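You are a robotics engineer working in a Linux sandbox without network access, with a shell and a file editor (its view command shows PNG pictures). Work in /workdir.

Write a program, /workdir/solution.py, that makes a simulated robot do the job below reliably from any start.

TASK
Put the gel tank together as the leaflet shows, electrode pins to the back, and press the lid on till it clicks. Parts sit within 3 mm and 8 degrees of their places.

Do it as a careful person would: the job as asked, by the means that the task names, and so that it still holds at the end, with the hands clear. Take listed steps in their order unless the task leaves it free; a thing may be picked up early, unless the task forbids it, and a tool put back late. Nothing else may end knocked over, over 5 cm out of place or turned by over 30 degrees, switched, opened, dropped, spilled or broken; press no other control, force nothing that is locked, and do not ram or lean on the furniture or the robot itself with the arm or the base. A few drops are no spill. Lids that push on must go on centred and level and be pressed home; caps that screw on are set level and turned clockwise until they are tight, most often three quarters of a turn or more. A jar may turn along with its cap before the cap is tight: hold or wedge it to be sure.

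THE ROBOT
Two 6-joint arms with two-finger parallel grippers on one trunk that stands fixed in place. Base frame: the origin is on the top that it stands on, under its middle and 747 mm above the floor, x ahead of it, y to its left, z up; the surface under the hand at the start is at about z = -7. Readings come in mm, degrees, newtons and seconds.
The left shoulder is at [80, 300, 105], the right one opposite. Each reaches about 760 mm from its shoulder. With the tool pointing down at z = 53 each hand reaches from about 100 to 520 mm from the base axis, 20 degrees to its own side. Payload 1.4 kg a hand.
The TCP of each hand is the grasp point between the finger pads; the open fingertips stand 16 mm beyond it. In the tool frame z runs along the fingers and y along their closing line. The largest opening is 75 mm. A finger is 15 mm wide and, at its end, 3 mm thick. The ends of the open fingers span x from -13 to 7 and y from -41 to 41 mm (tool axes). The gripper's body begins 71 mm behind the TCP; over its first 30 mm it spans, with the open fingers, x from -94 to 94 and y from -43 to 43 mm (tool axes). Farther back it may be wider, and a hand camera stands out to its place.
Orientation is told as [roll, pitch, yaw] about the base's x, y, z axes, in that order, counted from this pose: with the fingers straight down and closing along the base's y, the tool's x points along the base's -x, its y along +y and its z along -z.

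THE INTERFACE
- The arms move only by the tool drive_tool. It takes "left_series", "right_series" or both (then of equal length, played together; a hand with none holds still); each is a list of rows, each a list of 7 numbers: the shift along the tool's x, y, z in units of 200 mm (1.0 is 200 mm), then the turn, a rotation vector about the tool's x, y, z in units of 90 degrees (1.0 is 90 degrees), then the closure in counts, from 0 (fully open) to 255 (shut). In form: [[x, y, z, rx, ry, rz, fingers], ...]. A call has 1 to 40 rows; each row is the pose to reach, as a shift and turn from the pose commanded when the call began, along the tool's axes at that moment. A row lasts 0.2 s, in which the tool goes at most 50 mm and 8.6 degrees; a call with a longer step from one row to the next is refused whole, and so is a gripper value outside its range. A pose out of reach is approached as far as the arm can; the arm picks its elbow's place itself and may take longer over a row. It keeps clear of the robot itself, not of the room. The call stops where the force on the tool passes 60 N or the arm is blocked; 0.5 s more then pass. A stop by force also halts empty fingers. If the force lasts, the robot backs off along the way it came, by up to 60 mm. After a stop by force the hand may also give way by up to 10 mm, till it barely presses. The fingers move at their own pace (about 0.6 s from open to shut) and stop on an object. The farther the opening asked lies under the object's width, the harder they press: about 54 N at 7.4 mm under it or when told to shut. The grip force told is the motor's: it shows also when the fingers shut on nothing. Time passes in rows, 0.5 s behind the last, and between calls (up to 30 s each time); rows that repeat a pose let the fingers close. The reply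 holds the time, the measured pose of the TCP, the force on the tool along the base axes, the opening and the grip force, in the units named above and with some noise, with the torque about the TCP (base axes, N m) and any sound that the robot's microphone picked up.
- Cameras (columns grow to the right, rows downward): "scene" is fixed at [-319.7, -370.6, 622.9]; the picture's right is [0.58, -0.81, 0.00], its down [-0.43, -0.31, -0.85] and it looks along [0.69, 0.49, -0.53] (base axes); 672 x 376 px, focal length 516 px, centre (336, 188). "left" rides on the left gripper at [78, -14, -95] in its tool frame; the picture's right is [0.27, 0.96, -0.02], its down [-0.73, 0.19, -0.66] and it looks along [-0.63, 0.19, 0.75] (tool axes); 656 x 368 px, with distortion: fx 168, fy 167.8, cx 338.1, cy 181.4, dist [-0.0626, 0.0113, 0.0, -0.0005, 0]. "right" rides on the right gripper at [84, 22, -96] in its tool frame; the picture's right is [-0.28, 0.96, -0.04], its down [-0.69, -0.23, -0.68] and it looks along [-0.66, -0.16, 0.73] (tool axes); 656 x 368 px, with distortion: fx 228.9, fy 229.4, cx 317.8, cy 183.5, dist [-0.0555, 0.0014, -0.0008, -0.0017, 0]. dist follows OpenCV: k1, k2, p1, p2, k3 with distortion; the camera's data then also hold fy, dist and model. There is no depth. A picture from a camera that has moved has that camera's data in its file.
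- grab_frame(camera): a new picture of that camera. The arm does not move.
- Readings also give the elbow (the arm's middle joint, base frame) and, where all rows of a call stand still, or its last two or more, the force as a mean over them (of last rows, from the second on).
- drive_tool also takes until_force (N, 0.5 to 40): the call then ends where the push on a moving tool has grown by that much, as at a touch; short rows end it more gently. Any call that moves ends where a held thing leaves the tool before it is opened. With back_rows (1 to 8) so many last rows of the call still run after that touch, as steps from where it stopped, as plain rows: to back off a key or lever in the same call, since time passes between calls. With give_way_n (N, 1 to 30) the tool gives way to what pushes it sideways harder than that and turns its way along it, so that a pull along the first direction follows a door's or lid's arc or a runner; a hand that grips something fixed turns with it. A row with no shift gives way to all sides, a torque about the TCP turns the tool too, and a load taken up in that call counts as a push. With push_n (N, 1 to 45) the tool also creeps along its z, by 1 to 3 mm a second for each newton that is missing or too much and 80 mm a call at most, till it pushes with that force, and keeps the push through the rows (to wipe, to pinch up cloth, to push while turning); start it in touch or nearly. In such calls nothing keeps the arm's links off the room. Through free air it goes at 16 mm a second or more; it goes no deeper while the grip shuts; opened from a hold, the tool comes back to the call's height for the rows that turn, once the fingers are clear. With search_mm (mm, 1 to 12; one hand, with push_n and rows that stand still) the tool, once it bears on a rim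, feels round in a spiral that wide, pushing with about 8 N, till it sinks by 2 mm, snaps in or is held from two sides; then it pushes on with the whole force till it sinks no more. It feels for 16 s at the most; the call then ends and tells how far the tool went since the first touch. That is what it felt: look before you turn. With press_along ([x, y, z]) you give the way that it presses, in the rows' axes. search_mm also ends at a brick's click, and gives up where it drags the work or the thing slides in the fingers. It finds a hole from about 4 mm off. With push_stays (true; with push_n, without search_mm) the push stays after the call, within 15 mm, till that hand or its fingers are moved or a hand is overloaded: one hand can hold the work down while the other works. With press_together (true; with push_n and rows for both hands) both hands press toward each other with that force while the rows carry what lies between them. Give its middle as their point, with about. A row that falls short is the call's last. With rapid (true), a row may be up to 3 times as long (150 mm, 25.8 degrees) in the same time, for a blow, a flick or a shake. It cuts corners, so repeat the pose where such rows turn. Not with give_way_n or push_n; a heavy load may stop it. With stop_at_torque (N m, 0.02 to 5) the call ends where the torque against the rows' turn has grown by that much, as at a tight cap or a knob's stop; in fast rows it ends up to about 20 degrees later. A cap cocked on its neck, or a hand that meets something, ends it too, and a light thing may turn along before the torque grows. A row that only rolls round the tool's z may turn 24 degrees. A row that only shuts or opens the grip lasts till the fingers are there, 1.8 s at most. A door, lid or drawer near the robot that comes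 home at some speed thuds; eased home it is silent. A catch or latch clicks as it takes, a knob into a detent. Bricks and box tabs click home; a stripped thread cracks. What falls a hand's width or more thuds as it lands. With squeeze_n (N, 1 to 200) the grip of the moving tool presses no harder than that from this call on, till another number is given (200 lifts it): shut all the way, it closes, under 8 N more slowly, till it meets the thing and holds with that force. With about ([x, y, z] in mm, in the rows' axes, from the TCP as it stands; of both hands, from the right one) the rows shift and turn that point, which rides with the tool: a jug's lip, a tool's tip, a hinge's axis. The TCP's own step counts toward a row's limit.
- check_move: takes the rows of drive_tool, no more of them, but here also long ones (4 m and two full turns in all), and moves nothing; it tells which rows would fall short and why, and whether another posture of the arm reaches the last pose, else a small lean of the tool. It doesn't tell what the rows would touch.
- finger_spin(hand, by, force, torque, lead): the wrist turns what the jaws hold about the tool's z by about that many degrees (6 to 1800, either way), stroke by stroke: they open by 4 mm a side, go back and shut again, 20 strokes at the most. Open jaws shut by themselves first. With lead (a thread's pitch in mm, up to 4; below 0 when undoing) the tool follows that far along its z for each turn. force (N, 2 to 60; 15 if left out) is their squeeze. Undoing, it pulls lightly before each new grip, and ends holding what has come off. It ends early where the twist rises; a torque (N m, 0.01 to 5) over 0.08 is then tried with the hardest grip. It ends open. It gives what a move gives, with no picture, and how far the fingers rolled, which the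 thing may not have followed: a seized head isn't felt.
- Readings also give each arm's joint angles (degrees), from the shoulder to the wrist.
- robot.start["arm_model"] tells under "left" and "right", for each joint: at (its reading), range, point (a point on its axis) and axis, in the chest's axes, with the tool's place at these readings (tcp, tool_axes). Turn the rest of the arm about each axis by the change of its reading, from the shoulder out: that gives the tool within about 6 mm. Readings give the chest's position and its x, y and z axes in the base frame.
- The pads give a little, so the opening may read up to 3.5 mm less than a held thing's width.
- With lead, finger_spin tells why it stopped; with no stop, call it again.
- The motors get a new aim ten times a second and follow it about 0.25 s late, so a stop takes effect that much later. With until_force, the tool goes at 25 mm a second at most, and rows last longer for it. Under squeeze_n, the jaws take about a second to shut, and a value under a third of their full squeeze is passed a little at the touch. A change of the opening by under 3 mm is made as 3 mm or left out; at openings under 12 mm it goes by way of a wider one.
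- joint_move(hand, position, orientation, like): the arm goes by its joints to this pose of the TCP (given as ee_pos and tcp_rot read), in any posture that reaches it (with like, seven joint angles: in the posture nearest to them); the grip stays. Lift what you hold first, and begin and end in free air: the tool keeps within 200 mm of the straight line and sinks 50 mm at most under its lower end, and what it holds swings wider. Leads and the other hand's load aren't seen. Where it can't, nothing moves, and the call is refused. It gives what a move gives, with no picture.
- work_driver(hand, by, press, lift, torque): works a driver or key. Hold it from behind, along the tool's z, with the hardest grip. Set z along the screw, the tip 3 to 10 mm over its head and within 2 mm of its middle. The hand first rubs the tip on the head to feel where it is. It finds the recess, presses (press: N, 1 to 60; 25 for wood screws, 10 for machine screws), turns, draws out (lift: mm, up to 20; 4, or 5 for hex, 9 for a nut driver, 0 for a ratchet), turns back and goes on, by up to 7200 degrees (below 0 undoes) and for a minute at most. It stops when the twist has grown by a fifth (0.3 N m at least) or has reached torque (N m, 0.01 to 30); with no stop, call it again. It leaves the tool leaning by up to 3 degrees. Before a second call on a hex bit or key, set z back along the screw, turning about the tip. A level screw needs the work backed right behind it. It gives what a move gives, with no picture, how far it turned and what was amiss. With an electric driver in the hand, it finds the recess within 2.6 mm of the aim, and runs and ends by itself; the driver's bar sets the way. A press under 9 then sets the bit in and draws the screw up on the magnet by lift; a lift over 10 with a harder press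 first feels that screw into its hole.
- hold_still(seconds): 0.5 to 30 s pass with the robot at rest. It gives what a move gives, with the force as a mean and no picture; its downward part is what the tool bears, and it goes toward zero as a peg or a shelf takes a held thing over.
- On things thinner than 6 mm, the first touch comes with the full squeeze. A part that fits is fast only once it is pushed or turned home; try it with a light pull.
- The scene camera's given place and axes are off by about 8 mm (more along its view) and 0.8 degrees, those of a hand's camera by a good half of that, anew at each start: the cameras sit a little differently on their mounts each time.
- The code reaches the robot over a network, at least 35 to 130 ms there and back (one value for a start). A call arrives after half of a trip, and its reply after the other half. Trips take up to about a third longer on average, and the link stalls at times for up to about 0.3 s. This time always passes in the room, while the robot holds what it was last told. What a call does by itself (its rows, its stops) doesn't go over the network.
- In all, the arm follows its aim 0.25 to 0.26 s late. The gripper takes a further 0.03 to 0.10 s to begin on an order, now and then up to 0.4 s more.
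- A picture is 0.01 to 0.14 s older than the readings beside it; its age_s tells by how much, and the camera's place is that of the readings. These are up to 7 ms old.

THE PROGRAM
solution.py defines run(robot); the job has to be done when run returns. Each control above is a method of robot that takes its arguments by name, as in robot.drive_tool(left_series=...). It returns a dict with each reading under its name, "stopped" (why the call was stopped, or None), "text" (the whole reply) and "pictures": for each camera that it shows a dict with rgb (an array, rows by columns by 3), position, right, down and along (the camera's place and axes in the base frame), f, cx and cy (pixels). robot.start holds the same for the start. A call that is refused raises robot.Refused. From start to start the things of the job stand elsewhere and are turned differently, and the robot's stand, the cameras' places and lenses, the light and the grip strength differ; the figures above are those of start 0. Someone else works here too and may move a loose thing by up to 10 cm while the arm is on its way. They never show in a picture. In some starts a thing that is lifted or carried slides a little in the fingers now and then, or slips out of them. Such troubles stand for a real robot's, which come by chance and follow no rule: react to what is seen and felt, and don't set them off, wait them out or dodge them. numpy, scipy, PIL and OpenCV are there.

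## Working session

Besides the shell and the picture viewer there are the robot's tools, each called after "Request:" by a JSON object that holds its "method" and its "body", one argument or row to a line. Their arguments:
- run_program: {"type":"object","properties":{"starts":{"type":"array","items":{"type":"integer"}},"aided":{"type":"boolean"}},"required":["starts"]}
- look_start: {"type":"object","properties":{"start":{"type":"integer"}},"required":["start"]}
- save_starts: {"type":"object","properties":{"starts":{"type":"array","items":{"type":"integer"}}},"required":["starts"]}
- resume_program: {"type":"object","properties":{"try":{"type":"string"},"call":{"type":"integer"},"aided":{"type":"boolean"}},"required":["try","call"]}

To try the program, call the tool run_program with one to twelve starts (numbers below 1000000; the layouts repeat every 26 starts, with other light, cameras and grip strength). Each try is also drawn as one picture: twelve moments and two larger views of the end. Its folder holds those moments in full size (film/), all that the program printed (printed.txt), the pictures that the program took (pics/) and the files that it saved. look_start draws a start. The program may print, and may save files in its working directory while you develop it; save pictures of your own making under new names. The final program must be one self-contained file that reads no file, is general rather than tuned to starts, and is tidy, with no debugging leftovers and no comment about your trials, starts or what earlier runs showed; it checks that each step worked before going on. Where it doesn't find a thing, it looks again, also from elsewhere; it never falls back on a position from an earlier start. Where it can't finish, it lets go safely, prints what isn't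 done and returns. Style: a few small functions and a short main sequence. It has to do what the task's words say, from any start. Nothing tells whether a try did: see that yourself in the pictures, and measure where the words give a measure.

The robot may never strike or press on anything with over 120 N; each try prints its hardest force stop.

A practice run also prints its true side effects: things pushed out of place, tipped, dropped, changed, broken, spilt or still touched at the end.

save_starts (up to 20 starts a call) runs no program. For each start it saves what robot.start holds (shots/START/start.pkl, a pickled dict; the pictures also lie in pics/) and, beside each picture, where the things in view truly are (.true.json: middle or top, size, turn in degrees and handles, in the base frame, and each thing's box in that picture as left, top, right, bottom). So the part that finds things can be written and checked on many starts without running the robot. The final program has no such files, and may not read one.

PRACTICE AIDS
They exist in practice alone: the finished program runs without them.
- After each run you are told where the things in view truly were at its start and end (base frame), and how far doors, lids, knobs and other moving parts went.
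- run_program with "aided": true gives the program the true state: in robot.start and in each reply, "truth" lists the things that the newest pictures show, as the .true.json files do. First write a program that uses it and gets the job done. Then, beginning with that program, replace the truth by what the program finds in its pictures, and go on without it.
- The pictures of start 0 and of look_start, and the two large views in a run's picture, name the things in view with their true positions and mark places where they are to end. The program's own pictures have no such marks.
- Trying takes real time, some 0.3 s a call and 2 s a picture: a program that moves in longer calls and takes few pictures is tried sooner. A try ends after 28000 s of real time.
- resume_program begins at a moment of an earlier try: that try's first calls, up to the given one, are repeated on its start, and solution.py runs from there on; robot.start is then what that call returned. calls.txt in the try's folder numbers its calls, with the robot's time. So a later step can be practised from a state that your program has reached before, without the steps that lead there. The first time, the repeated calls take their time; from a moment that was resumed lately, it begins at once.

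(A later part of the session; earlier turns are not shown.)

```bash
cd /workdir && cat src/1_geometry.py src/2_vision.py
```

```text
"""Put the gel tank together: electrodes, tray, gates, combs, lid.

Every picture of a hand camera is matched, edge by edge, against models of the kit. A Kalman
filter turns the matches into the places of the parts and the errors of both arms. All poses are
in the kit's frame and at its nominal size: origin on the board under the tank's middle, x to
the right, y to the back, z up; lengths in mm, angles in degrees.
"""
import functools
import itertools
from collections import namedtuple

import cv2
import numpy as np
from numpy.linalg import inv, norm
from scipy.linalg import block_diag
from scipy.spatial.transform import Rotation

RANDOM = np.random.default_rng(0)
BOTH = (-1, 1)


class Trouble(Exception):
    """A step did not work out."""


# ---------------------------------------------------------------- poses

def twist(vector):
    """Poses from shifts and rotation vectors, six numbers each."""
    vector = np.asarray(vector, float)
    poses = np.tile(np.eye(4), vector.shape[:-1] + (1, 1))
    turns = Rotation.from_rotvec(np.radians(vector[..., 3:]).reshape(-1, 3)).as_matrix()
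    poses[..., :3, :3] = turns.reshape(vector.shape[:-1] + (3, 3))
    poses[..., :3, 3] = vector[..., :3]
    return poses


def untwist(poses):
    turns = Rotation.from_matrix(poses[..., :3, :3].reshape(-1, 3, 3)).as_rotvec(degrees=True)
    return np.concatenate([poses[..., :3, 3], turns.reshape(poses.shape[:-2] + (3,))], -1)


def pose(x=0, y=0, z=0, rx=0, ry=0, rz=0):
    return twist(np.stack(np.broadcast_arrays(x, y, z, rx, ry, rz), -1))


def pointing(x, y, z, heading, lean):
    """A tool that points down and leans toward its heading, with its camera behind."""
    return pose(x, y, z, rz=heading) @ pose(ry=180 - np.asarray(lean))


def turned(poses, vectors):
    return vectors @ np.swapaxes(poses[..., :3, :3], -1, -2)


def moved(poses, points):
    return turned(poses, points) + poses[..., None, :3, 3]


def tilt(poses):
    """The angle between a pose's z axis and the vertical."""
    return np.degrees(np.arccos(np.minimum(abs(poses[..., 2, 2]), 1)))


def levelled(where):
    """The pose with its steepest axis stood upright."""
    axis = where[:3, abs(where[2, :3]).argmax()]
    about = pose(*where[:3, 3])
    return about @ pose(0, 0, 0, *np.degrees(np.cross(axis * np.sign(axis[2]), [0, 0, 1]))) @ inv(about) @ where


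def unit(vectors):
    return vectors / (norm(vectors, axis=-1, keepdims=True) + 1e-9)


def ramp(value, zero, one):
    return np.clip((value - zero) / (one - zero), 0, 1)


def grid(*axes):
    return [mesh.ravel() for mesh in np.meshgrid(*axes, indexing="ij")]


# ---------------------------------------------------------------- shapes

def rectangle(x0, x1, y0, y1, z):
    return [(x0, y0, z), (x1, y0, z), (x1, y1, z), (x0, y1, z)]


def box(half_x, half_y, bottom, top, x=0, y=0):
    """A list of one solid. A solid is convex and given by its two level faces."""
    return [[rectangle(x - half_x, x + half_x, y - half_y, y + half_y, z) for z in (bottom, top)]]


def post(radius, bottom, top, x, y):
    turns = np.radians(np.arange(0, 360, 30))
    return [[[(x + radius * np.cos(a), y + radius * np.sin(a), z) for a in turns]
             for z in (bottom, top)]]


def fence(half_x, half_y, wall, bottom, top, x=0, y=0):
    """Four walls round an opening of the given size."""
    return [solid for side in BOTH for solid in
            box(wall / 2, half_y + wall, bottom, top, x + side * (half_x + wall / 2), y)
            + box(half_x, wall / 2, bottom, top, x, y + side * (half_y + wall / 2))]


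def notched_walls(half_x, notches, x=0, y=0):
    """The two walls of the tray or of a rack."""
    ends = [-half_x] + [notch + side * 3.6 for notch in notches for side in BOTH] + [half_x]
    teeth = [solid for side in BOTH for a, b in zip(ends[::2], ends[1::2])
             for solid in box((b - a) / 2, 1.9, 18, 26, x + (a + b) / 2, y + side * 26)]
    return teeth + box(half_x, 1.9, 0, 18, x, y - 26) + box(half_x, 1.9, 0, 18, x, y + 26)


def faces(solid):
    """The outward planes of a solid: its sides, then its two level faces."""
    first, second = np.array(solid, float)
    sides = unit(np.cross(np.roll(first, -1, 0) - first, second - first))
    normals = np.vstack([sides, [[0, 0, 1]] * 2])
    anchors = np.vstack([first, first[0], second[0]])
    normals *= np.sign((normals * (anchors - np.mean(solid, (0, 1)))).sum(1))[:, None]
    return np.c_[normals, -(normals * anchors).sum(1)]


def edge_points(solid):
    """Points along a solid's edges, each with the edge's direction and its two faces' normals."""
    first, second = np.array(solid, float)
    normals, count = faces(solid)[:, :3], len(first)
    for i, j in zip(range(count), np.roll(range(count), -1)):
        for a, b, k in (first[i], first[j], -2), (second[i], second[j], -1), (first[j], second[j], j):
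            steps = int(np.clip(norm(b - a) / 2.2, 1, 120))
            for share in (np.arange(steps) + 0.501) / steps:
                yield a + share * (b - a), unit(b - a), normals[i], normals[k]


class Shape:
    """A rigid thing of convex solids: opaque ones, clear ones that show their outline, and
    unseen ones that only take up room. Paint lists points that show a known colour."""

    def __init__(self, opaque, clear=(), unseen=(), paint=()):
        solids = [*opaque, *clear, *unseen]
        planes = [faces(solid) for solid in solids]
        self.planes = np.array([np.resize(p, (max(map(len, planes)), 4)) for p in planes])
        self.opaque = self.planes[:len(opaque)]
        self.paint = [(colour, np.array(points, float)) for colour, points in paint]
        rows = [np.array(list(edge_points(solid))) for solid in solids]
        owner = np.repeat(range(len(solids)), [len(row) for row in rows])
        self.skin, along, one, other = np.concatenate(rows).transpose(1, 0, 2)
        filled = sum(self.distance(self.skin + 0.05 * (a * one + b * other), self.opaque) < 0
                     for a in BOTH for b in BOTH)
        is_opaque = owner < len(opaque)
        keep = np.where(is_opaque, filled == 1, owner < len(opaque) + len(clear))
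        self.points, self.along = self.skin[keep], along[keep]
        self.normals = np.stack([one[keep], other[keep]])
        self.sharp = (is_opaque & ((one * other).sum(1) < 0.7))[keep]

    def distance(self, points, planes=None):
        """About how far each point lies outside the solids; negative inside."""
        planes = self.planes if planes is None else planes
        return (np.inner(points, planes[..., :3]) + planes[..., 3]).max(-1).min(-1)

    def hides(self, points, eye, margin):
        """Which lines of sight pass through the opaque solids, grown by the margin."""
        near, far = (np.inner(p, self.opaque[..., :3]) + self.opaque[..., 3] - margin
                     for p in (points, eye))
        cut = near / (near - far + 1e-12)
        enter = np.where(near > 0, np.where(far > 0, 2, cut), 0).max(-1)
        leave = np.where((far > 0) & (near <= 0), cut, 1).min(-1)
        return (enter < leave).any(-1)

    def facing(self, eye, index=slice(None)):
        """For each edge point, how many of its two faces look toward the eye."""
        normals = self.normals[:, index]
        return (np.inner(eye, normals) > (normals * self.points[index]).sum(-1)).sum(-2)

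    def shows(self, eye, index=slice(None)):
        facing = self.facing(eye, index)
        return (facing == 1) | ((facing == 2) & self.sharp[index])


def gap(one, one_pose, other, other_pose):
    """The least distance between two shapes."""
    between = inv(one_pose) @ other_pose
    return min(one.distance(moved(between, other.skin)).min(),
               other.distance(moved(inv(between), one.skin)).min())


@functools.lru_cache(None)
def hand_shape(opening):
    """The gripper in its tool frame: wedge-shaped fingers, body, wrist and camera."""
    sections = [(-7.6, 8.4, 1.8, 11.4), (-27, 10, 5.9, -16.8), (-55, 11.4, 21.6, -58),
                (-60, 11.4, 21.6, -66)]
    fingers = []
    for side in BOTH:
        levels = [rectangle(far, near, side * opening / 2, side * (opening / 2 + thick), z)
                  for far, near, thick, z in sections]
        fingers += zip(levels, levels[1:])
    body = box(46, max(50, opening / 2 + 23), -110, -66, -34)
    return Shape(fingers + body,
                 unseen=box(75, 70, -270, -110, -44) + box(27, 45, -135, -78, 88))


# ---------------------------------------------------------------- the kit

TABLE, FLOOR, PLATFORM, RIM, TANK_TOP, PIN_TOP = -8, 9, 26, 30, 68, 85
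SLOT_X, GATE_NOTCHES, COMB_NOTCHES = 92, (-52, 52), (-26, 0, 26)
GATE_RACK, COMB_RACK = (34, (-18, 18), 175, -60), (48.5, (-33, 0, 33), -270, -30)
HOLDERS = [(175, 85), (-175, -85)]


def kit_shape():
    """The board with its racks and the tank; the table and the leaflet's room are kept clear."""
    solids = box(340, 155, TABLE, 0) + notched_walls(*GATE_RACK) + notched_walls(*COMB_RACK)
    solids += box(68, 47.5, FLOOR, PLATFORM) + fence(61.2, 29.2, 3, PLATFORM, RIM)
    for side, holder in zip(BOTH, HOLDERS):
        solids += fence(6.1, 28.6, 3.8, 0, 11.8, *holder)
        solids += fence(6.1, 28.6, 3.8, FLOOR, RIM, side * SLOT_X)
        for end in BOTH:
            solids += box(3.2, 13.2, 0, 7, side * 123.7, end * 46.3)
            solids += box(13.2, 3.2, 0, 7, side * 113.7, end * 56.3)
    leaflet = [rectangle(-240, 300, 170, 400, TABLE), rectangle(-240, 300, 323, 400, 280)]
    table = box(900, 500, -60, TABLE)
    return Shape(solids, unseen=fence(115, 47.5, 5, 0, TANK_TOP) + table + [leaflet])


def electrode_shape(colour):
    return Shape(box(5.5, 28, 0, 56) + post(1.9, 56, 76, 0, 18),
                 paint=[(colour, [(0, y, z) for y in (-20, 0, 20) for z in (20, 35, 50)]),
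                        ("warm", [(0, 18, z) for z in (63, 66, 69, 72)])])


KIT = kit_shape()
TRAY = Shape(box(60, 27.9, 0, 4.5) + notched_walls(60, sorted(GATE_NOTCHES + COMB_NOTCHES)),
             paint=[("white", [(x, y, z) for x in (-52, -20, 20, 52)
                               for y, z in ((-26, 14), (0, 4), (26, 14))])])
GATE = Shape(box(3, 32, 13.7, 33.7) + box(3, 22.7, 0, 13.7))
COMB = Shape(box(3, 32, 12.5, 32.5), unseen=box(1, 21, 0, 12.5),
             paint=[("warm", [(0, y, z) for y in (-27, -10, 10, 27) for z in (24, 31)])])
LID = Shape(box(27.3, 7.2, 12.7, 33) + post(9.1, 12.7, 26.6, -SLOT_X, 18)
            + post(9.1, 12.7, 26.6, SLOT_X, 18),
            clear=box(120, 52.5, 7.7, 12.7), unseen=fence(111, 44, 3, 0, 7.7),
            paint=[("blue", [(x, 0, z) for x in (-20, 0, 20) for z in (17, 27)]),
                   ("red", [(SLOT_X + x, 18 + y, 20) for x in (-4, 4) for y in (-4, 4)]),
                   ("black", [(x - SLOT_X, 18 + y, 20) for x in (-4, 4) for y in (-4, 4)])])


# ---------------------------------------------------------------- pictures

Match = namedtuple("Match", "pose weight pull score")


class View:
    """A picture with its lens; pose is the camera's place in the kit's frame, once known."""

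    def __init__(self, picture):
        self.picture = picture
        self.rgb = cv2.GaussianBlur(np.asarray(picture["rgb"], np.float32), (0, 0), 0.5)
        self.slopes = [cv2.Scharr(self.rgb, -1, *order) / 32 for order in ((1, 0), (0, 1))]
        self.faint = max(5.0, 2.5 * float(np.median(norm(self.slopes[0], axis=2))))
        self.free = np.zeros(self.rgb.shape[:2], np.uint8)
        self.free[3:-3, 3:-3] = 1
        self.pose = None

    def project(self, points):
        """The pixels of points given in the camera's frame."""
        lens = self.picture
        k1, k2, p1, p2, k3 = map(float, lens["dist"])
        depth = np.maximum(points[..., 2], 0.01)
        x, y = points[..., 0] / depth, points[..., 1] / depth
        r2 = np.minimum(x * x + y * y, 5)
        bend = 1 + r2 * (k1 + r2 * (k2 + r2 * k3)) + np.clip(2 * (p1 * y + p2 * x), -0.1, 0.1)
        return np.stack([(x * bend + p2 * r2) * lens["f"] + lens["cx"] - 0.5,
                         (y * bend + p1 * r2) * lens["fy"] + lens["cy"] - 0.5], -1)

    def cells(self, points):
        """Row and column of each point, and whether the picture shows that pixel."""
        last = np.array(self.free.shape[::-1]) - 1
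        column, row = np.moveaxis(np.clip(self.project(points) + 0.5, 0, last).astype(int), -1, 0)
        central = points[..., 0] ** 2 + points[..., 1] ** 2 < 4 * points[..., 2].clip(0) ** 2
        return row, column, central & (self.free[row, column] > 0)

    def across(self, points, along):
        """The normals, in the picture, of edges through these points."""
        return unit(self.project(points + along) - self.project(points))[..., ::-1] * [-1, 1]

    def cover(self, shape, placed):
        """Mark the pixels that a shape, placed in the camera's frame, covers."""
        points = moved(placed, shape.skin)
        for planes in shape.opaque:
            own = (shape.distance(shape.skin, planes[None]) < 0.1) & (points[:, 2] > 5)
            outline = cv2.convexHull(self.project(points[own]).astype(np.int32))
            cv2.fillConvexPoly(self.free, outline, 0)
            cv2.polylines(self.free, [outline], True, 0, 5)

    def edges_near(self, pixels, normals, reach):
        """Offsets and strengths of the clearest edges that cross each pixel's normal."""
        steps = np.arange(-reach - 1, reach + 1.1, 0.5)
        along = normals[:, ::-1] * [1, -1]
        spots = [(pixels + shift * along)[:, None] + steps[:, None] * normals[:, None]
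                 for shift in (-1.2, 0, 1.2)]
        slopes = np.mean([[cv2.remap(slope, spot.astype(np.float32), None, cv2.INTER_CUBIC)
                           for slope in self.slopes] for spot in spots], 0)
        rise, skew = (norm(np.einsum("dmkc,md->mkc", slopes, way), axis=2)
                      for way in (normals, along))
        before, here, after = rise[:, :-2], rise[:, 1:-1], rise[:, 2:]
        peak = (here >= before) & (here > after) & (skew[:, 1:-1] < 0.5 * here)
        strength = peak * here ** 2 / (here ** 2 + self.faint ** 2)
        strength *= np.sqrt(here / (cv2.dilate(here, np.ones((1, 13))) + 1e-9))
        offset = steps[1:-1] + peak * (after - before) / (4 * abs(2 * here - before - after) + 1e-9)
        best = np.argsort(-strength, axis=1)[:, :2 + reach // 3]
        return np.take_along_axis(offset, best, 1), np.take_along_axis(strength, best, 1)

    def edge_maps(self):
        """For twelve directions, how much more edge lies near each pixel than round about."""
        x, y = self.slopes
        xx, yy, xy = (cv2.GaussianBlur(p.sum(2), (0, 0), 0.8) for p in (x * x, y * y, x * y))
        maps = []
        for angle in np.radians(np.arange(0, 360, 30)):
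            edge = ((xx - yy) * np.cos(angle) + 2 * xy * np.sin(angle)) / (
                xx + yy + 1.5 * self.faint ** 2)
            edge = cv2.dilate(np.float32(edge.clip(0) ** 2), np.ones((3, 3)))
            maps.append(cv2.GaussianBlur(edge, (0, 0), 1.5) - 0.6 * cv2.blur(edge, (25, 25)))
        return np.array(maps, np.float16)

    def colours(self):
        """How well each pixel fits each paint, judged against the board's own colour."""
        board = moved(inv(self.pose), np.stack(grid(range(-320, 321, 10), range(-140, 141, 10), 0), 1))
        row, column, seen = self.cells(board)
        ground = np.median(self.rgb[row[seen], column[seen]], 0) if seen.any() else 128
        red, _, blue = np.moveaxis((self.rgb + 8) / (ground + 8), 2, 0)
        white = np.maximum(ramp(red, 1.1, 1.5), ramp(red / blue, 1.04, 1.14) * ramp(red, 0.55, 0.85))
        return dict(vivid_colours(self.rgb), white=white,
                    black=ramp(np.maximum(red, blue), 0.85, 0.5), blue=ramp(blue / red, 1.1, 1.35))


def vivid_colours(rgb):
    """Maps of red, and of warm: orange, brass, yellow or green."""
    hue, saturation, value = np.moveaxis(cv2.cvtColor(rgb, cv2.COLOR_RGB2HSV), 2, 0)
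    vivid = ramp(saturation * value / (value + 20), 0.2, 0.36)
    return dict(red=vivid * ramp(abs((hue + 185) % 360 - 180), 26, 16),
                warm=vivid * ramp(hue, 6, 14) * ramp(hue, 165, 150))


def pull_to_edges(offset, strength, slope, mean, cov):
    """The twist that best lays model points on picture edges, from many tries within its prior."""
    firmness = inv(cov)
    tries = np.vstack([np.zeros(6), RANDOM.multivariate_normal(mean, cov, 300, method="eigh")])
    widest = np.clip(np.sqrt(np.mean(slope @ cov * slope) * 6), 1, 3)
    for width, keep in zip(np.geomspace(widest, 0.8, 7), (20, 20, 10, 6, 3, 1, 1)):
        miss = offset - (tries @ slope.T)[..., None]
        like = strength * np.exp(-0.5 * (miss / width) ** 2)
        pick = like.argmax(2)[..., None]
        miss, like = (np.take_along_axis(a, pick, 2)[..., 0] for a in (miss, like))
        back = (mean - tries) @ firmness
        best = np.argsort((back * (mean - tries)).sum(1) - 1.5 * like.sum(1))[:keep]
        weight = (slope.T * like[best, None]) @ slope
        pull = (like * miss)[best] @ slope
        step = np.linalg.solve(weight + firmness, (pull + back[best])[..., None])[..., 0]
        tries = tries[best] + step
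    return tries[0], weight[0], pull[0] - weight[0] @ step[0], like[best[0]].mean()


def match(view, shape, index, expected, cov):
    """Fit the given edge points of a shape, expected at a pose in the camera's frame."""
    placed, nudges = expected, twist(0.01 * np.eye(6))
    for share in (1, 0.3):
        points = moved(placed, shape.points[index])
        pixels, normals = view.project(points), view.across(points, turned(placed, shape.along[index]))
        shifts = view.project(moved(placed @ nudges, shape.points[index])) - pixels
        slope = (shifts * normals).sum(2).T / 0.01
        reach = int(np.clip(3 * share * np.sqrt((slope @ cov * slope).sum(1)).max(), 3, 24))
        step, weight, pull, score = pull_to_edges(*view.edges_near(pixels, normals, reach), slope,
                                                  untwist(inv(placed) @ expected), cov)
        placed = placed @ twist(step)
    return Match(placed, weight, pull, score)


def visible(view, shape, placed, others=()):
    """Evenly spaced edge points of a shape that neither it nor the other shapes hide."""
    eye, points = inv(placed)[:3, 3], moved(placed, shape.points)
    row, column, seen = view.cells(points)
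    sideways = abs((unit(shape.points - eye) * shape.along).sum(1)) < 0.95
    index = np.flatnonzero(seen & sideways & shape.shows(eye))
    index = index[~shape.hides(shape.points[index], eye, -0.03)]
    for other, where, margin in others:
        back = inv(where)
        index = index[~other.hides(moved(back, points[index]), back[:3, 3], margin)]
    return index[np.unique(row[index] // 3 * 1000 + column[index] // 3, return_index=True)[1]]


def edge_score(view, shape, placed, count):
    """For many poses in the camera's frame: the summed edge response, and the points in view."""
    index = np.linspace(0, len(shape.points) - 1, count).astype(int)
    points = moved(placed, shape.points[index]).astype(np.float32)
    normals = view.across(points, turned(placed, shape.along[index]).astype(np.float32))
    direction = np.rint(np.arctan2(normals[..., 1], normals[..., 0]) * 12 / np.pi).astype(int) % 12
    row, column, seen = view.cells(points)
    seen &= shape.shows(-np.einsum("nji,nj->ni", placed[:, :3, :3], placed[:, :3, 3]), index)
    return (view.edge_maps[direction, row, column] * seen).sum(1, float), seen.sum(1)


def paint_scores(views, shape, poses):
    """For each paint of a shape, the share of its points that show it; a half where none is seen."""
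    scores = []
    for colour, points in shape.paint:
        hits, count = 0.25, 0.5
        for view in views:
            row, column, seen = view.cells(moved(inv(view.pose) @ poses, points))
            hits = hits + (view.colours[colour][row, column] * seen).sum(-1)
            count = count + seen.sum(-1)
        scores.append(hits / count)
    return scores


def climb(poses, score, spread, rounds=6):
    """Improve each pose by random steps that shrink; the best comes first."""
    for size in np.geomspace(1, 0.25, rounds):
        steps = RANDOM.normal(size=(len(poses), 40, 6)) * spread * size
        steps[:, 0] = 0
        tries = poses[:, None] @ twist(steps)
        scores = score(tries.reshape(-1, 4, 4)).reshape(len(poses), -1)
        poses = tries[np.arange(len(poses)), scores.argmax(1)]
    return poses[np.argsort(-scores.max(1))]


def blobs(mask, count):
    """The pixels, as column and row, of the largest patches of a mask."""
    _, labels, stats, _ = cv2.connectedComponentsWithStats(mask.astype(np.uint8))
    largest = 1 + np.argsort(-stats[1:, cv2.CC_STAT_AREA])[:count]
    return [np.argwhere(labels == i)[:, ::-1] for i in largest if stats[i, cv2.CC_STAT_AREA] > 20]


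# ---------------------------------------------------------------- what is known

class Belief:
    """A Kalman filter over the kit's place and size, the arms' errors and the parts' poses."""

    def __init__(self):
        self.mean, self.cov = np.zeros(0), np.zeros((0, 0))

    def add(self, spread):
        self.mean = np.r_[self.mean, np.zeros(len(spread))]
        self.cov = block_diag(self.cov, np.diag(np.square(spread)))
        return slice(len(self.mean) - len(spread), len(self.mean))

    def loosen(self, span, spread, keep=1.0):
        self.mean[span] *= keep
        self.cov[span] *= keep
        self.cov[:, span] *= keep
        self.cov[span, span] += np.diag(np.square(spread))

    def linearise(self, predict, around):
        states = self.mean + np.vstack([0 * self.mean, 1e-4 * np.eye(len(self.mean))])
        twists = untwist(inv(around) @ predict(states))
        return twists[0], (twists[1:] - twists[0]).T / 1e-4

    def expect(self, predict):
        """A pose that depends on the state, with its covariance."""
        expected = predict(self.mean)
        slope = self.linearise(predict, expected)[1]
        return expected, slope @ self.cov @ slope.T

    def fuse(self, predict, found):
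        prior = self.mean
        for _ in range(4):
            miss, slope = self.linearise(predict, found.pose)
            gain = self.cov @ slope.T @ inv(np.eye(6) + found.weight @ slope @ self.cov @ slope.T)
            self.mean = prior + gain @ (found.pull + found.weight @ (slope @ (self.mean - prior) - miss))
        cov = self.cov - gain @ found.weight @ slope @ self.cov
        self.cov = (cov + cov.T) / 2
```

```bash
cd /workdir && cat src/3_arm.py src/4_bench.py
```

```text
# ---------------------------------------------------------------- arms

SHOULDER, UPPER_ARM, FOREARM, WRIST, TCP = (20, 0, 105), 264, 252.2, 74, (44, 0, 166)
JOINT_LOW, JOINT_HIGH = np.array([[-110, -40, 22, -70, -80, -114], [110, 110, 150, 99.5, 80, 114]])
JOINT_USUAL = np.array([0, 25, 65, 90, 0, 0])
PLAY = np.array([0.8, 0.8, 0.6, 0.15, 0.15, 0.15])
SAFE_HEIGHT = PIN_TOP + 14
WIDEST = 75


def forward(joints):
    """The tool's pose over the arm's foot."""
    swing, shoulder, elbow, pitch, side, roll = np.moveaxis(joints, -1, 0)
    return (pose(rz=swing) @ pose(*SHOULDER, ry=shoulder) @ pose(z=UPPER_ARM, ry=elbow)
            @ pose(z=FOREARM, ry=pitch) @ pose(z=WRIST, rx=side) @ pose(rz=roll) @ pose(*TCP))


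def backward(tools):
    """The joints for tool poses over the arm's foot; the elbow is straight where out of reach."""
    x, y, z = np.moveaxis(tools[..., :3, 3] - tools[..., :3, :3] @ TCP, -1, 0)
    swing = np.arctan2(y, x)
    turn = pose(rz=-np.degrees(swing)) @ tools
    down = np.arctan2(turn[..., 0, 2], turn[..., 2, 2]) % (2 * np.pi)
    out = np.hypot(x, y) - SHOULDER[0] - WRIST * np.sin(down)
    up = z - SHOULDER[2] - WRIST * np.cos(down)
    stretch = (out ** 2 + up ** 2 - UPPER_ARM ** 2 - FOREARM ** 2) / (2 * UPPER_ARM * FOREARM)
    elbow = np.arccos(np.clip(stretch, -1, 1))
    shoulder = np.arctan2(out, up) - np.arctan2(FOREARM * np.sin(elbow),
                                                UPPER_ARM + FOREARM * np.cos(elbow))
    side = -np.arcsin(np.clip(turn[..., 1, 2], -1, 1))
    roll = np.arctan2(turn[..., 1, 0], turn[..., 1, 1])
    return np.degrees(np.stack([swing, shoulder, elbow, down - shoulder - elbow, side, roll], -1))


def between(start, end, step):
    """Poses from start to end that are at most a step, or 8 degrees, apart."""
    change = untwist(inv(start) @ end)
    count = int(max(norm(change[:3]) / step, norm(change[3:]) / 8)) + 1
    return list(start @ twist(np.outer(np.arange(1, count + 1) / count, change)))


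class Arm:
    """One arm with its camera. Its readings are corrected by the errors learnt from pictures."""

    def __init__(self, bench, name, side):
        self.bench, self.robot, self.belief = bench, bench.robot, bench.belief
        self.name, self.side, self.held = name, side, None
        self.foot = pose(*self.robot.start["arm_model"][name]["point"][0][:2])
        self.stand = self.belief.add([3, 3, 3, 0.8, 0.8, 0.1])
        self.offsets = self.belief.add([1.5, 2, 2, 2.5, 2, 2.5])
        self.gains = self.belief.add([0.003, 0.01, 0.01, 0.01, 0.01, 0.003])
        self.bracket = self.belief.add([3, 3, 5, 0.3, 0.3, 0.4])
        self.play = self.belief.add(PLAY)
        self.read(self.robot.start)
        self.command, self.closure = self.foot @ forward(self.joints), 0
        picture = self.robot.start["pictures"][name]
        axes = np.array([picture[axis] for axis in ("right", "down", "along")]).T
        camera = pose(*picture["position"], *Rotation.from_matrix(axes).as_rotvec(degrees=True))
        self.mount = inv(self.command) @ camera

    def read(self, reply):
        roll, pitch, yaw = reply[self.name + "_tcp_rot"]
        tool = pose(*reply[self.name + "_ee_pos"], rz=yaw) @ pose(ry=pitch) @ pose(rx=roll)
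        self.joints = backward(inv(self.foot) @ tool @ pose(ry=180))
        self.opening = reply[self.name + "_opening"]

    def tool(self, state=None, joints=None, then=np.eye(4)):
        """Where the tool, or a frame that rides on it, truly is."""
        state = self.belief.mean if state is None else state
        joints = self.joints if joints is None else joints
        joints = joints + state[..., self.offsets] + state[..., self.gains] * (joints - JOINT_USUAL)
        tool = (inv(self.bench.kit_pose(state)) @ self.foot @ twist(state[..., self.stand])
                @ forward(joints) @ twist(state[..., self.play]) @ then)
        tool[..., :3, 3] /= self.bench.size(state)[..., None]
        return tool

    def base(self):
        return (inv(self.bench.kit_pose(self.belief.mean)) @ self.foot)[:2, 3] / self.bench.size()

    def lens(self, state):
        return self.mount @ twist(state[..., self.bracket])

    def camera(self, state):
        return self.tool(state, then=self.lens(state))

    def aim(self):
        """Where the tool was last told to be."""
        return self.tool(joints=backward(inv(self.foot) @ self.command))

    def solve(self, tools):
        """The joint readings that put the tool at these poses."""
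        state, tools = self.belief.mean, np.array(tools)
        tools[..., :3, 3] *= self.bench.size()
        joints = backward(inv(self.foot @ twist(state[self.stand])) @ self.bench.kit_pose(state)
                          @ tools @ inv(twist(state[self.play])))
        return JOINT_USUAL + (joints - state[self.offsets] - JOINT_USUAL) / (1 + state[self.gains])

    def slack(self, tools):
        """How many degrees the tightest joint has left at these poses."""
        joints = self.solve(tools)
        return np.minimum(joints - JOINT_LOW, JOINT_HIGH - joints).min(-1)

    def send(self, commands, step=45, **options):
        """Drive through poses given as the robot reads them; stop where the robot stops."""
        rows = [row for ends in zip([self.command, *commands], commands) for row in between(*ends, step)]
        for first in range(0, len(rows), 40):
            chunk = np.array(rows[first:first + 40])
            series = untwist(inv(self.command) @ chunk) / [200, 200, 200, 90, 90, 90]
            options[self.name + "_series"] = [row + [self.closure] for row in series.tolist()]
            before = forward(self.joints)
            reply = self.robot.drive_tool(**options)
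            for arm in self.bench.arms:
                arm.read(reply)
            keep = np.exp(-(norm(untwist(inv(before) @ forward(self.joints))) + 8) / 80)
            self.belief.loosen(self.play, PLAY * np.sqrt(1 - keep ** 2), keep)
            self.command = chunk[-1]
            if reply["stopped"] or "push_n" in options:
                self.command = self.foot @ forward(self.joints)
                break
        return reply

    def drive(self, tools, step=45, **options):
        return self.send(self.foot @ forward(self.solve(tools)), step, **options)

    def move(self, tools, step=45):
        """Drive through free air."""
        stopped = self.drive(tools, step)["stopped"]
        if stopped:
            raise Trouble(f"the {self.name} arm was stopped: {stopped}")

    def set_jaws(self, opening, **options):
        self.closure = float(np.clip(255 * (1 - opening / WIDEST), 0, 255))
        self.send([self.command] * 5, **options)

    def eased(self, tool):
        """The pose, leaning away from the arm's foot as little as brings it within reach."""
        swing = self.solve(tool)[0] - untwist(self.bench.kit_pose(self.belief.mean))[5]
        hinge = pose(*tool[:3, 3], rz=swing)
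        leaning = hinge @ pose(ry=-np.arange(50)) @ inv(hinge) @ tool
        return leaning[np.argmax(np.minimum(self.slack(leaning), 0))]

    def rise(self, tool):
        """The way from a pose straight up till hand and load are clear of everything."""
        skin = hand_shape(WIDEST).skin
        if self.held:
            skin = np.vstack([skin, moved(self.held.in_hand(), self.held.shape.skin)])
        path = [self.eased(tool)]
        while len(path) < 20:
            lacking = SAFE_HEIGHT - moved(path[-1], skin)[:, 2].min()
            if lacking < 1:
                break
            tool = pose(z=min(lacking, 20)) @ tool
            path.append(self.eased(tool))
        return path

    def travel(self, goal):
        """Go up, across and down to a pose."""
        up, down = self.rise(self.aim()), self.rise(goal)[::-1]
        first, last = self.solve([up[-1], down[0]])
        count = int(norm((last - first) * [1.6, 1, 1, 0.5, 1, 1]) / 7) + 2
        across = [self.rise(self.tool(joints=joints))[-1] for joints in np.linspace(first, last, count)]
        self.move(up[1:] + across[1:-1] + down + down[-1:])

    def lower(self, goal, step=20):
        """Go down to a pose from above it."""
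        path = [tool for tool in self.rise(goal)[:0:-1] if tool[2, 3] < self.aim()[2, 3]]
        self.move(path + [self.eased(goal)] * 2, step)

    def settle(self, goal, within=0.6):
        """Nudge the soft arm till the tool is at the goal."""
        for _ in range(4):
            miss = untwist(inv(self.tool()) @ goal)
            if norm(miss[:3]) < within and norm(miss[3:]) < 0.5:
                break
            self.move([self.aim() @ twist(miss)])

    def park(self):
        home = self.tool(joints=np.array([self.side * 30, -28, 98, 94, 0, 0]))
        if norm(untwist(inv(self.tool()) @ home)) > 20:
            self.travel(home)

    def take_over(self):
        for arm in self.bench.arms:
            if arm is not self:
                arm.park()


# ---------------------------------------------------------------- parts

Grasp = namedtuple("Grasp", "pose width cost")
FITS = 0.33
LYING = (1.5, 1.5, 1, 1, 1, 1.5)
GRIPPED = (1.5, 0.5, 1.5, 0.8, 3, 0.8)


def grasps(height, turn, width, cost, shifts=(0,), sides=(0,)):
    """Grips from above that close along the part's y axis, turned by the given angle."""
    return [Grasp(pose(rz=turn + flip) @ pointing(shift, side, height, 0, lean), width,
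                  cost + abs(shift) / 15)
            for flip in (0, 180) for shift in shifts for side in sides for lean in range(-20, 46, 5)]


class Part:
    """A loose part: its model, the ways to grip it, and where it lies or how it is held."""

    def __init__(self, bench, name, shape, grips, depth, heights=(0,), keyed=False):
        self.belief, self.name, self.shape, self.grasps = bench.belief, name, shape, grips
        self.depth, self.keyed, self.stances = depth, keyed, pose(z=heights)
        self.span = self.belief.add(LYING)
        self.anchor = self.arm = self.width = None
        self.score = 0

    def lay(self, where, spread=LYING):
        if self.arm:
            self.arm.held = None
        self.anchor, self.arm = where, None
        self.belief.loosen(self.span, spread, keep=0)

    def hold(self, arm, grasp):
        """The pads square the part to themselves and centre it."""
        held = inv(arm.tool()) @ self.pose()
        axis = held[:3, abs(held[1, :3]).argmax()]
        held = pose(0, 0, 0, *np.degrees(np.cross(axis * np.sign(axis[1]), [0, 1, 0]))) @ held
        held[1, 3] -= (held @ grasp.pose)[1, 3]
        self.anchor, self.arm, self.width, arm.held = held, arm, grasp.width, self
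        self.belief.loosen(self.span, GRIPPED, keep=0)

    def in_hand(self):
        return twist(self.belief.mean[self.span]) @ self.anchor

    def pose(self, state=None):
        state = self.belief.mean if state is None else state
        change = twist(state[..., self.span])
        return self.arm.tool(state) @ change @ self.anchor if self.arm else self.anchor @ change


class Bench:
    """The robot, the kit and its parts, as far as they are known."""

    def __init__(self, robot):
        self.robot, self.belief = robot, Belief()
        self.kit = self.belief.add([40, 120, 7, 0.01, 0.01, 7])
        self.scale = self.belief.add([0.03])
        self.arms = [Arm(self, "left", 1), Arm(self, "right", -1)]
        self.electrodes = [Part(self, colour + " electrode", electrode_shape(colour),
                                grasps(46, 0, 56, 0.5) + grasps(46, 90, 11, 0, (0, -14)), 21, keyed=True)
                           for colour in ("black", "red")]
        self.tray = Part(self, "tray", TRAY, grasps(22, 0, 56, 0, (-39, -13, 0, 13, 39)) + grasps(22, 0, 4, 3, (-13, 13), (-26, 26)), 4)
        self.gates = [Part(self, "gate", GATE, grasps(27, 0, 64, 1.5) + grasps(27, 90, 6, 0, (0, -10, 10, -20, 20)), 22, (0, 4.3))
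                      for _ in GATE_NOTCHES]
        self.combs = [Part(self, "comb", COMB, grasps(26, 0, 64, 1.5) + grasps(26, 90, 6, 0, (0, -10)), 21, (5.5,))
                      for _ in COMB_NOTCHES]
        self.lid = Part(self, "lid", LID, grasps(30, 0, 14.5, 0.5) + grasps(30, 90, 55, 0), 25, keyed=True)
        self.parts = [*self.electrodes, self.tray, *self.combs, self.lid, *self.gates]

    def kit_pose(self, state):
        """The kit's frame in the robot's: somewhere in front of it, and facing it."""
        return pose(x=350, z=3) @ twist(state[..., self.kit]) @ pose(rz=-90)

    def size(self, state=None):
        return 0.97 + (self.belief.mean if state is None else state)[..., self.scale.start]

    def hand(self, tool):
        """The pose that brings a hand shape, which is in true millimetres, into the kit's frame."""
        return tool @ np.diag([1 / self.size()] * 3 + [1])

    def things(self, but=None):
        """Shape and pose of the kit and of each part that has been found."""
        return [(KIT, np.eye(4))] + [(part.shape, part.pose()) for part in self.parts
                                     if part is not but and part.anchor is not None]

    def room(self, shape, where, but=None):
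        """The least distance from a shape to anything on the bench."""
        return min(gap(*thing, shape, where) for thing in self.things(but))

    def blockers(self, camera, but):
        """What may hide a part, or the kit, from a camera: shape, pose in its frame and margin."""
        things = [(shape, where, -0.5) for shape, where in self.things(but) if shape is not but]
        hands = [(hand_shape(round(arm.opening)), self.hand(arm.tool()), 1.2) for arm in self.arms]
        return [(shape, inv(camera) @ where, margin) for shape, where, margin in hands + things]

    def track(self, view, arm, part=None):
        """Match a part, or the kit, in a picture and learn from it. Tell how well it fits."""
        shape = part.shape if part else KIT

        def predict(state):
            return inv(arm.camera(state)) @ (part.pose(state) if part else np.eye(4))

        expected, cov = self.belief.expect(predict)
        index = visible(view, shape, expected, self.blockers(arm.camera(self.belief.mean), part or KIT))
        if len(index) < 15:
            return None
        found = match(view, shape, index, expected, cov)
        if found.score > FITS:
            self.belief.fuse(predict, found)
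        return found.score

    def snap(self, arm):
        return View(self.robot.grab_frame(camera=arm.name)["pictures"][arm.name])

    def look(self, arm, *parts):
        """Take a picture; locate the camera on the kit, then the given parts."""
        view = self.snap(arm)
        view.score = self.track(view, arm)
        for part in parts:
            part.score = self.track(view, arm, part)
        view.pose = arm.camera(self.belief.mean)
        view.cover(hand_shape(round(arm.opening)), inv(arm.lens(self.belief.mean)))
        return view
```

```bash
cd /workdir && cat src/5_find.py src/6_plan.py src/7_act.py
```

```text
# ---------------------------------------------------------------- finding things

OVERVIEWS = [(270, 150, 30), (290, 130, 60), (270, 210, 5), (250, 60, 20), (240, 110, 0)]
SEARCH_REACH = 115


def calibrate_bracket(bench, arm, views):
    """Learn how the camera sits from the outline of the open fingers, which all views share."""
    view = View(dict(views[0].picture, rgb=np.mean([each.rgb for each in views], 0)))
    hand, eye = hand_shape(WIDEST), arm.mount[:3, 3]
    index = visible(view, hand, inv(arm.mount))
    index = index[(hand.facing(eye, index) == 1) & (hand.points[index, 2] > -56)]
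    outward = unit(np.cross(hand.along[index], hand.points[index] - eye))
    outward *= np.sign((outward * hand.normals[:, index].sum(0)).sum(1))[:, None]
    tries = inv(arm.mount @ pose(*grid(range(-10, 11), range(-10, 11), range(-16, 17, 2))))
    light = np.log(view.rgb.mean(2) + 15)
    inner, outer = (light[view.cells(moved(tries, hand.points[index] + side * outward))[:2]]
                    for side in BOTH)
    best = tries[np.tanh(3 * (outer - inner)).mean(1).argmax()]
    found = match(view, hand, index, best, np.diag([1, 1, 1, 0.1, 0.1, 0.1]))
    bench.belief.fuse(lambda state: inv(arm.lens(state)), found)
    return found.score


def find_kit(bench, arm, view):
    """Search a picture for the kit, trying each red patch as the tank's red slot."""
    belief, best = bench.belief, None
    view.cover(hand_shape(WIDEST), inv(arm.lens(belief.mean)))
    cameras = arm.camera(RANDOM.multivariate_normal(belief.mean, belief.cov, 2500, method="eigh"))
    rays = np.stack(grid(*[np.arange(-2, 2, 0.01)] * 2, 1), 1)
    slot = pose(SLOT_X, 0, RIM - 7)

    def score(slots):
        total, count = edge_score(view, KIT, slots @ inv(slot), 400)
        return total / (count + 60)

    for patch in blobs(vivid_colours(view.rgb)["red"] * view.free > 0.5, 4):
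        ray = rays[norm(view.project(rays) - patch.mean(0), axis=1).argmin()]
        sight, guesses = cameras[:, :3, :3] @ ray, cameras.copy()
        guesses[:, :3, 3] = slot[:3, 3] + sight * ((cameras[:, 2, 3] - slot[2, 3]) / sight[:, 2])[:, None]
        slots = inv(guesses) @ slot
        for placed in climb(slots[np.argsort(-score(slots))[:16]], score, [3, 3, 4, 2, 2, 2], 8)[:3]:
            placed = placed @ inv(slot)
            index = visible(view, KIT, placed)
            if len(index) > 250:
                found = match(view, KIT, index, placed, np.diag([4, 4, 9, 1, 1, 1]))
                best = found if best is None or found.score > best.score else best
    if best is None or best.score < 0.42:
        return False
    belief.fuse(lambda state: inv(arm.camera(state)), best)
    return True


def get_bearings(bench, arm):
    """Look down from high up, before anything is known, to calibrate the camera and find the kit."""
    def overview(x, y, heading):
        arm.send([pointing(x, arm.side * y, 185, -arm.side * heading, 15)] * 2)
        return bench.snap(arm)

    calibrate_bracket(bench, arm, [overview(*place) for place in OVERVIEWS[2::-1]])
    if not any(find_kit(bench, arm, overview(*place)) for place in OVERVIEWS):
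        raise Trouble("the tank was not found")
    arm.park()


def viewpoint(bench, arm, target, turn):
    """A free pose that looks at a spot on the bench, turned about so far from the arm's line."""
    x, y = target - arm.base()
    heading, lean, back = grid(range(-90, 91, 10), range(0, 61, 5), range(110, 400, 20))
    tools = pointing(*target, 10, np.degrees(np.arctan2(y, x)) + heading, lean) @ pose(z=-back)
    hand, cost = hand_shape(WIDEST), abs(heading - turn) + abs(lean - 15) + back / 2
    usable = (arm.slack(tools) > 2) & (moved(tools, hand.skin[::9])[..., 2].min(1) > SAFE_HEIGHT + 5)
    return next((tool for tool in tools[usable][np.argsort(cost[usable])]
                 if bench.room(hand, bench.hand(tool)) > 10), None)


def photograph(bench, target, turns):
    """Views of a spot from several sides, by the nearer arm."""
    arm, views = min(bench.arms, key=lambda arm: norm(target - arm.base())), []
    arm.take_over()
    for turn in turns:
        tool = viewpoint(bench, arm, target, turn)
        if tool is not None:
            arm.travel(tool)
            views.append(bench.look(arm))
    return views


def likeness(views, shape, poses, count):
    """A quick measure of how well a shape fits the views at each pose."""
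    total, seen = np.sum([edge_score(view, shape, inv(view.pose) @ poses, count) for view in views], 0)
    paints = paint_scores(views, shape, poses)
    return total / (seen + 0.5 * count) + (0.5 * np.mean(paints, 0) if paints else 0)


def confirm(bench, part, views, where, spread):
    """Fit a part in one view after the other. Return its pose and how well it fits them all."""
    cov, total, count = np.diag(np.square(spread)), 0, 20
    for view in sorted(views, key=lambda view: norm(view.pose[:3, 3] - where[:3, 3])):
        expected = inv(view.pose) @ where
        index = visible(view, part.shape, expected, bench.blockers(view.pose, part)[2:])
        if len(index) >= 15:
            found = match(view, part.shape, index, expected, cov)
            where, cov = view.pose @ found.pose, inv(inv(cov) + found.weight) + 0.05 * np.eye(6)
            total, count = total + found.score * len(index), count + len(index)
    return where, total / count


def distinct(poses, scores, count):
    """The best poses, leaving out those close to a better one."""
    poses, chosen = poses[np.argsort(-scores)[:3000]], []
    while len(poses) and len(chosen) < count:
        chosen.append(poses[0])
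        poses = poses[norm((poses - poses[0])[:, :3] * [25, 25, 25, 1], axis=(1, 2)) > 8]
    return np.array(chosen)


def search(bench, part, views, stances, middle):
    """Look for a part round a spot, in any of the stances and at any turn; None if not there."""
    shape, centre = part.shape, part.shape.points.mean(0)
    x, y = grid(*(np.arange(at - SEARCH_REACH, at + SEARCH_REACH, 3.5) for at in middle))
    poses, scores = [], []
    for stance in stances:
        stance = pose(*-moved(stance, centre[None])[0, :2]) @ stance
        spots = pose(x, y)
        if shape.paint:
            colour, points = shape.paint[0]
            cells = [view.cells(moved(inv(view.pose) @ spots @ stance, points.mean(0)[None]))
                     for view in views]
            votes = sum((view.colours[colour][row, column] - 0.6) * seen
                        for view, (row, column, seen) in zip(views, cells))
            spots = spots[np.argsort(-votes[:, 0])[:2000]]
        for turn in range(0, 360 if part.keyed else 180, 6):
            tries = spots @ pose(rz=turn) @ stance
            fit = likeness(views, shape, tries, 48)
            best = np.argsort(-fit)[:100]
            poses.append(tries[best])
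            scores.append(fit[best])
    rocking = 3 if np.ptp(shape.skin[:, 0]) > 100 else 0.7
    spread = [2, 2, rocking, rocking, rocking, 2.5]
    poses = climb(distinct(np.concatenate(poses), np.concatenate(scores), 24),
                  lambda tries: likeness(views, shape, tries, 150), spread)
    poses = [where for where in distinct(poses, -np.arange(len(poses)), 24)
             if all(gap(shape, where, *thing) > -2 for thing in bench.things(part)[1:])]
    sightings = []
    for where, fit in (confirm(bench, part, views, where, spread) for where in poses[:4]):
        paints = paint_scores(views, shape, where) or [1]
        if fit > 0.45 and min(paints) > 0.4:
            sightings.append((fit + np.mean(paints), where))
    return max(sightings, key=lambda sighting: sighting[0], default=(0, None))[1]


def locate(bench, parts, spots):
    """Find the parts, first at the given spots, then all over the bench. Return the last views."""
    others = sorted(itertools.product((-330, -150, 0, 150, 330), (-90, 90)),
                    key=lambda other: norm(np.subtract(other, spots[0])))
    for spot in np.array([*spots, *others]):
        views = photograph(bench, spot, (-60, 0, 60))
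        for part in parts:
            if part.anchor is None and views:
                part.lay(search(bench, part, views, part.stances, spot))
        if all(part.anchor is not None for part in parts):
            return views
    raise Trouble(f"the {parts[0].name} was not found")


def hue_of(rgb):
    return (cv2.cvtColor(np.float32(rgb), cv2.COLOR_RGB2HSV)[..., 0] + 30) % 360 - 30


def comb_hue(comb, views):
    points = moved(comb.pose(), COMB.paint[0][1])
    cells = [view.cells(moved(inv(view.pose), points)) for view in views]
    colours = np.vstack([view.rgb[row[seen], column[seen]] for view, (row, column, seen) in zip(views, cells)])
    return np.median(hue_of(colours[None]))


def read_comb_order(bench):
    """The combs' colours from left to right on the leaflet: 0 is orange, 1 yellow, 2 green."""
    up, x = np.mgrid[30:115, -260:20]
    sheet = moved(pose(y=172, z=TABLE, rx=62), np.stack([x, up, 0 * x], -1))
    for spot, turn in itertools.product(((-130, 200), (-170, 230), (-90, 170)), (60, 0, -60)):
        for view in photograph(bench, np.array(spot), [turn]):
            row, column, seen = view.cells(moved(inv(view.pose), sheet))
            rgb = np.float32(200 * view.rgb[row, column] / np.percentile(view.rgb[row, column], 75, (0, 1)))
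            vivid, hue = seen & (vivid_colours(rgb)["warm"] > 0.9), hue_of(rgb)
            patches = [patch for low, high in ((10, 36), (40, 68), (90, 160))
                       for patch in blobs(vivid & (low < hue) & (hue < high), 1) if len(patch) > 90]
            if len(patches) == 3:
                middles = np.array([patch.mean(0) for patch in patches])
                if (np.ptp(middles, axis=0) < (55, 20)).all():
                    return np.argsort(middles[:, 0])
    raise Trouble("the leaflet could not be read")


def survey(bench):
    """Find the kit and all its parts, and sort the combs as the leaflet shows them."""
    for arm in bench.arms:
        arm.send([pose(z=45) @ arm.command @ pose(ry=-8)])
    for arm in bench.arms:
        get_bearings(bench, arm)
    locate(bench, bench.gates, [GATE_RACK[2:]])
    locate(bench, [bench.lid], [(320, 20)])
    locate(bench, bench.electrodes, HOLDERS)
    locate(bench, [bench.tray], [(-300, 110)])
    views = locate(bench, bench.combs, [COMB_RACK[2:]])
    by_hue = sorted(bench.combs, key=lambda comb: comb_hue(comb, views))
    bench.combs = [by_hue[colour] for colour in read_comb_order(bench)]


# ---------------------------------------------------------------- planning

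Leg = namedtuple("Leg", "arm grasp goal")


def strain(arm, part, spots, grips):
    """How awkward each grip of a part is at each spot; infinite where out of reach."""
    tools = spots[:, None] @ np.array([grasp.pose for grasp in grips])
    slack = np.minimum(arm.slack(tools), arm.slack(pose(z=part.depth + 4) @ tools))
    cost = (tilt(tools) / 30) ** 2 + 3 * np.exp(-abs(slack) / 4)
    return np.where(slack > 0, cost + [1.5 + grasp.cost / 2 for grasp in grips], np.inf)


def jaw_opening(bench, part, tool, width):
    """How wide the jaws may stand round a part without touching anything else; None if not at all."""
    openings = (round(min(width * bench.size() + spare, WIDEST)) for spare in (18, 12, 7))
    return next((opening for opening, margin in zip(openings, (4, 3, 1.5))
                 if bench.room(hand_shape(opening), bench.hand(tool), part) > margin), None)


def rests(part):
    """Places where a part can wait for another grip."""
    if part.shape is COMB:
        notches = [(x + notch, y) for _, row, x, y in (COMB_RACK, GATE_RACK) for notch in row]
        return np.array([pose(x, y, 5.5, rz=turn) for x, y in notches for turn in (0, 180)])
    x, y, turn = grid(range(-270, 271, 60), (-110, 40, 110), range(0, 360, 15))
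    return pose(x, y, rz=turn)


def plan(bench, part, seat):
    """The first leg of the easiest way to a seat, with regrips where one grip won't do."""
    seats = [seat] if part.keyed else [seat, seat @ pose(rz=180)]
    spots = np.array([levelled(part.pose()), *seats, *rests(part)])
    grips = list(itertools.product(bench.arms, part.grasps))
    costs = np.hstack([strain(arm, part, spots, part.grasps) for arm in bench.arms])
    if part.arm:
        grips.append((part.arm, Grasp(inv(part.in_hand()), part.width, 0)))
        costs = np.hstack([costs, strain(part.arm, part, spots, grips[-1][1:])])
        costs[0, :-1], costs[0, -1] = np.inf, 1

    @functools.cache
    def is_free(spot):
        return spot <= len(seats) or all(
            bench.room(part.shape, pose(x, y, 3) @ spots[spot], part) > 0
            for x, y in ([(0, 0)] if part.shape is COMB else itertools.product((-5, 5), (-5, 5))))

    @functools.cache
    def is_clear(spot, grip):
        grasp = grips[grip][1]
        return (part.arm and not spot) or jaw_opening(bench, part, spots[spot] @ grasp.pose, grasp.width)

    while True:
        ahead = [np.where(np.isin(np.arange(len(spots)), range(1, 1 + len(seats))), 0, np.inf)]
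        for _ in range(3):
            ahead.append(np.minimum(ahead[-1], (costs + (costs + ahead[-1][:, None]).min(0)).min(1)))
        if np.isinf(ahead.pop()[0]):
            raise Trouble(f"no grip brings the {part.name} to its place")
        legs, here = [], 0
        while not 0 < here <= len(seats):
            there, grip = np.unravel_index((costs[here] + costs + ahead.pop()[:, None]).argmin(), costs.shape)
            legs.append((here, there, grip))
            here = there
        usable = True
        for *ends, grip in legs:
            for spot in ends:
                if not is_free(spot):
                    costs[spot], usable = np.inf, False
                elif not is_clear(spot, grip):
                    costs[spot, grip], usable = np.inf, False
        if usable:
            return [Leg(*grips[grip], spots[there]) for _, there, grip in legs]


# ---------------------------------------------------------------- handling

def sight(bench, arm, part, spread):
    """Look at a part that may have shifted a little."""
    bench.belief.loosen(part.span, spread)
    bench.look(arm, part)
    note('sight', part)
    if part.score is not None and part.score < FITS:
        raise Trouble(f"the {part.name} is not where it was")


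def pick(bench, part, leg):
    """Come down on a part under the camera's eye, grip it and lift it clear."""
    arm, grasp = leg.arm, leg.grasp

    def tool(height):
        grip = levelled(part.pose()) @ grasp.pose
        grip[:3, 3] = (part.pose() @ grasp.pose)[:3, 3]
        return pose(z=height) @ grip

    arm.take_over()
    arm.travel(arm.rise(tool(0))[-1])
    sight(bench, arm, part, LYING)
    arm.set_jaws(jaw_opening(bench, part, tool(0), grasp.width) or grasp.width + 7)
    arm.lower(tool(30))
    sight(bench, arm, part, [0.5] * 6)
    arm.settle(arm.eased(tool(30)), 1)
    arm.lower(tool(0), 8)
    sight(bench, arm, part, [0.3] * 6)
    arm.settle(tool(0))
    note('pregrip', part)
    arm.set_jaws(0)
    note('gripped', part)
    if abs(arm.opening - grasp.width * bench.size() + 1) > 3.5:
        raise Trouble(f"the jaws missed the {part.name}")
    part.hold(arm, grasp)
    sight(bench, arm, part, [0] * 6)
    arm.move([pose(z=part.depth) @ arm.aim()], 8)
    arm.move(arm.rise(arm.aim()))
    sight(bench, arm, part, GRIPPED)


def place(bench, part, goal):
    """Line a held part up over its goal, let it down till it is home, and let go."""
    arm = part.arm

    def tool(height):
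        return pose(z=height) @ goal @ inv(part.in_hand())

    arm.travel(arm.rise(tool(0))[-1])
    sight(bench, arm, part, GRIPPED)
    arm.lower(tool(part.depth + 4))
    for _ in range(3):
        sight(bench, arm, part, [0.3] * 6)
        arm.settle(tool(part.depth + 3), 0.4)
    for height in np.linspace(part.depth + 1, -2, part.depth // 2 + 2):
        start = arm.aim() if height == part.depth + 1 else start
        reply = arm.drive([pose(z=height - part.depth - 3) @ start] * 3)
        note(f'down {height:.1f}', part, goal)
        if (inv(goal) @ part.pose())[2, 3] > max(height + 4, 2):
            reply = arm.send([arm.command] * 3, push_n=8, search_mm=4,
                             press_along=(-arm.tool()[2, :3]).tolist())
            note('search ' + reply['text'][-300:], part, goal)
            break
    sight(bench, arm, part, GRIPPED)
    opening = jaw_opening(bench, part, arm.tool(), part.width) or part.width + 7
    part.lay(part.pose())
    arm.set_jaws(opening)
    arm.move([pose(z=25) @ arm.aim()], 8)
    sight(bench, arm, part, LYING)
    note('placed', part, goal)
    arm.move(arm.rise(arm.aim()))
    arm.set_jaws(WIDEST)


def fit(bench, part, seat):
    while True:
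        legs = plan(bench, part, seat)
        note('plan ' + str([(l.arm.name, l.grasp.width, round(tilt(l.grasp.pose)), l.goal[:2, 3]) for l in legs]), part)
        pick(bench, part, legs[0])
        legs = plan(bench, part, seat)
        place(bench, part, legs[0].goal)
        if len(legs) == 1:
            return


def steps(bench):
    """Each part with its seat, in the leaflet's order."""
    black, red = bench.electrodes
    return [(red, pose(SLOT_X, 0, FLOOR)), (black, pose(-SLOT_X, 0, FLOOR)),
            (bench.tray, pose(z=PLATFORM)),
            *zip(bench.gates, pose(GATE_NOTCHES, 0, PLATFORM + 4.3)),
            *zip(bench.combs[::-1], pose(COMB_NOTCHES[::-1], 0, PLATFORM + 5.5)),
            (bench.lid, pose(z=TANK_TOP - 7.7))]


def run(robot):
    bench = Bench(robot)
    survey(bench)
    for part, seat in steps(bench):
        fit(bench, part, seat)
    for arm in bench.arms:
        arm.park()
```

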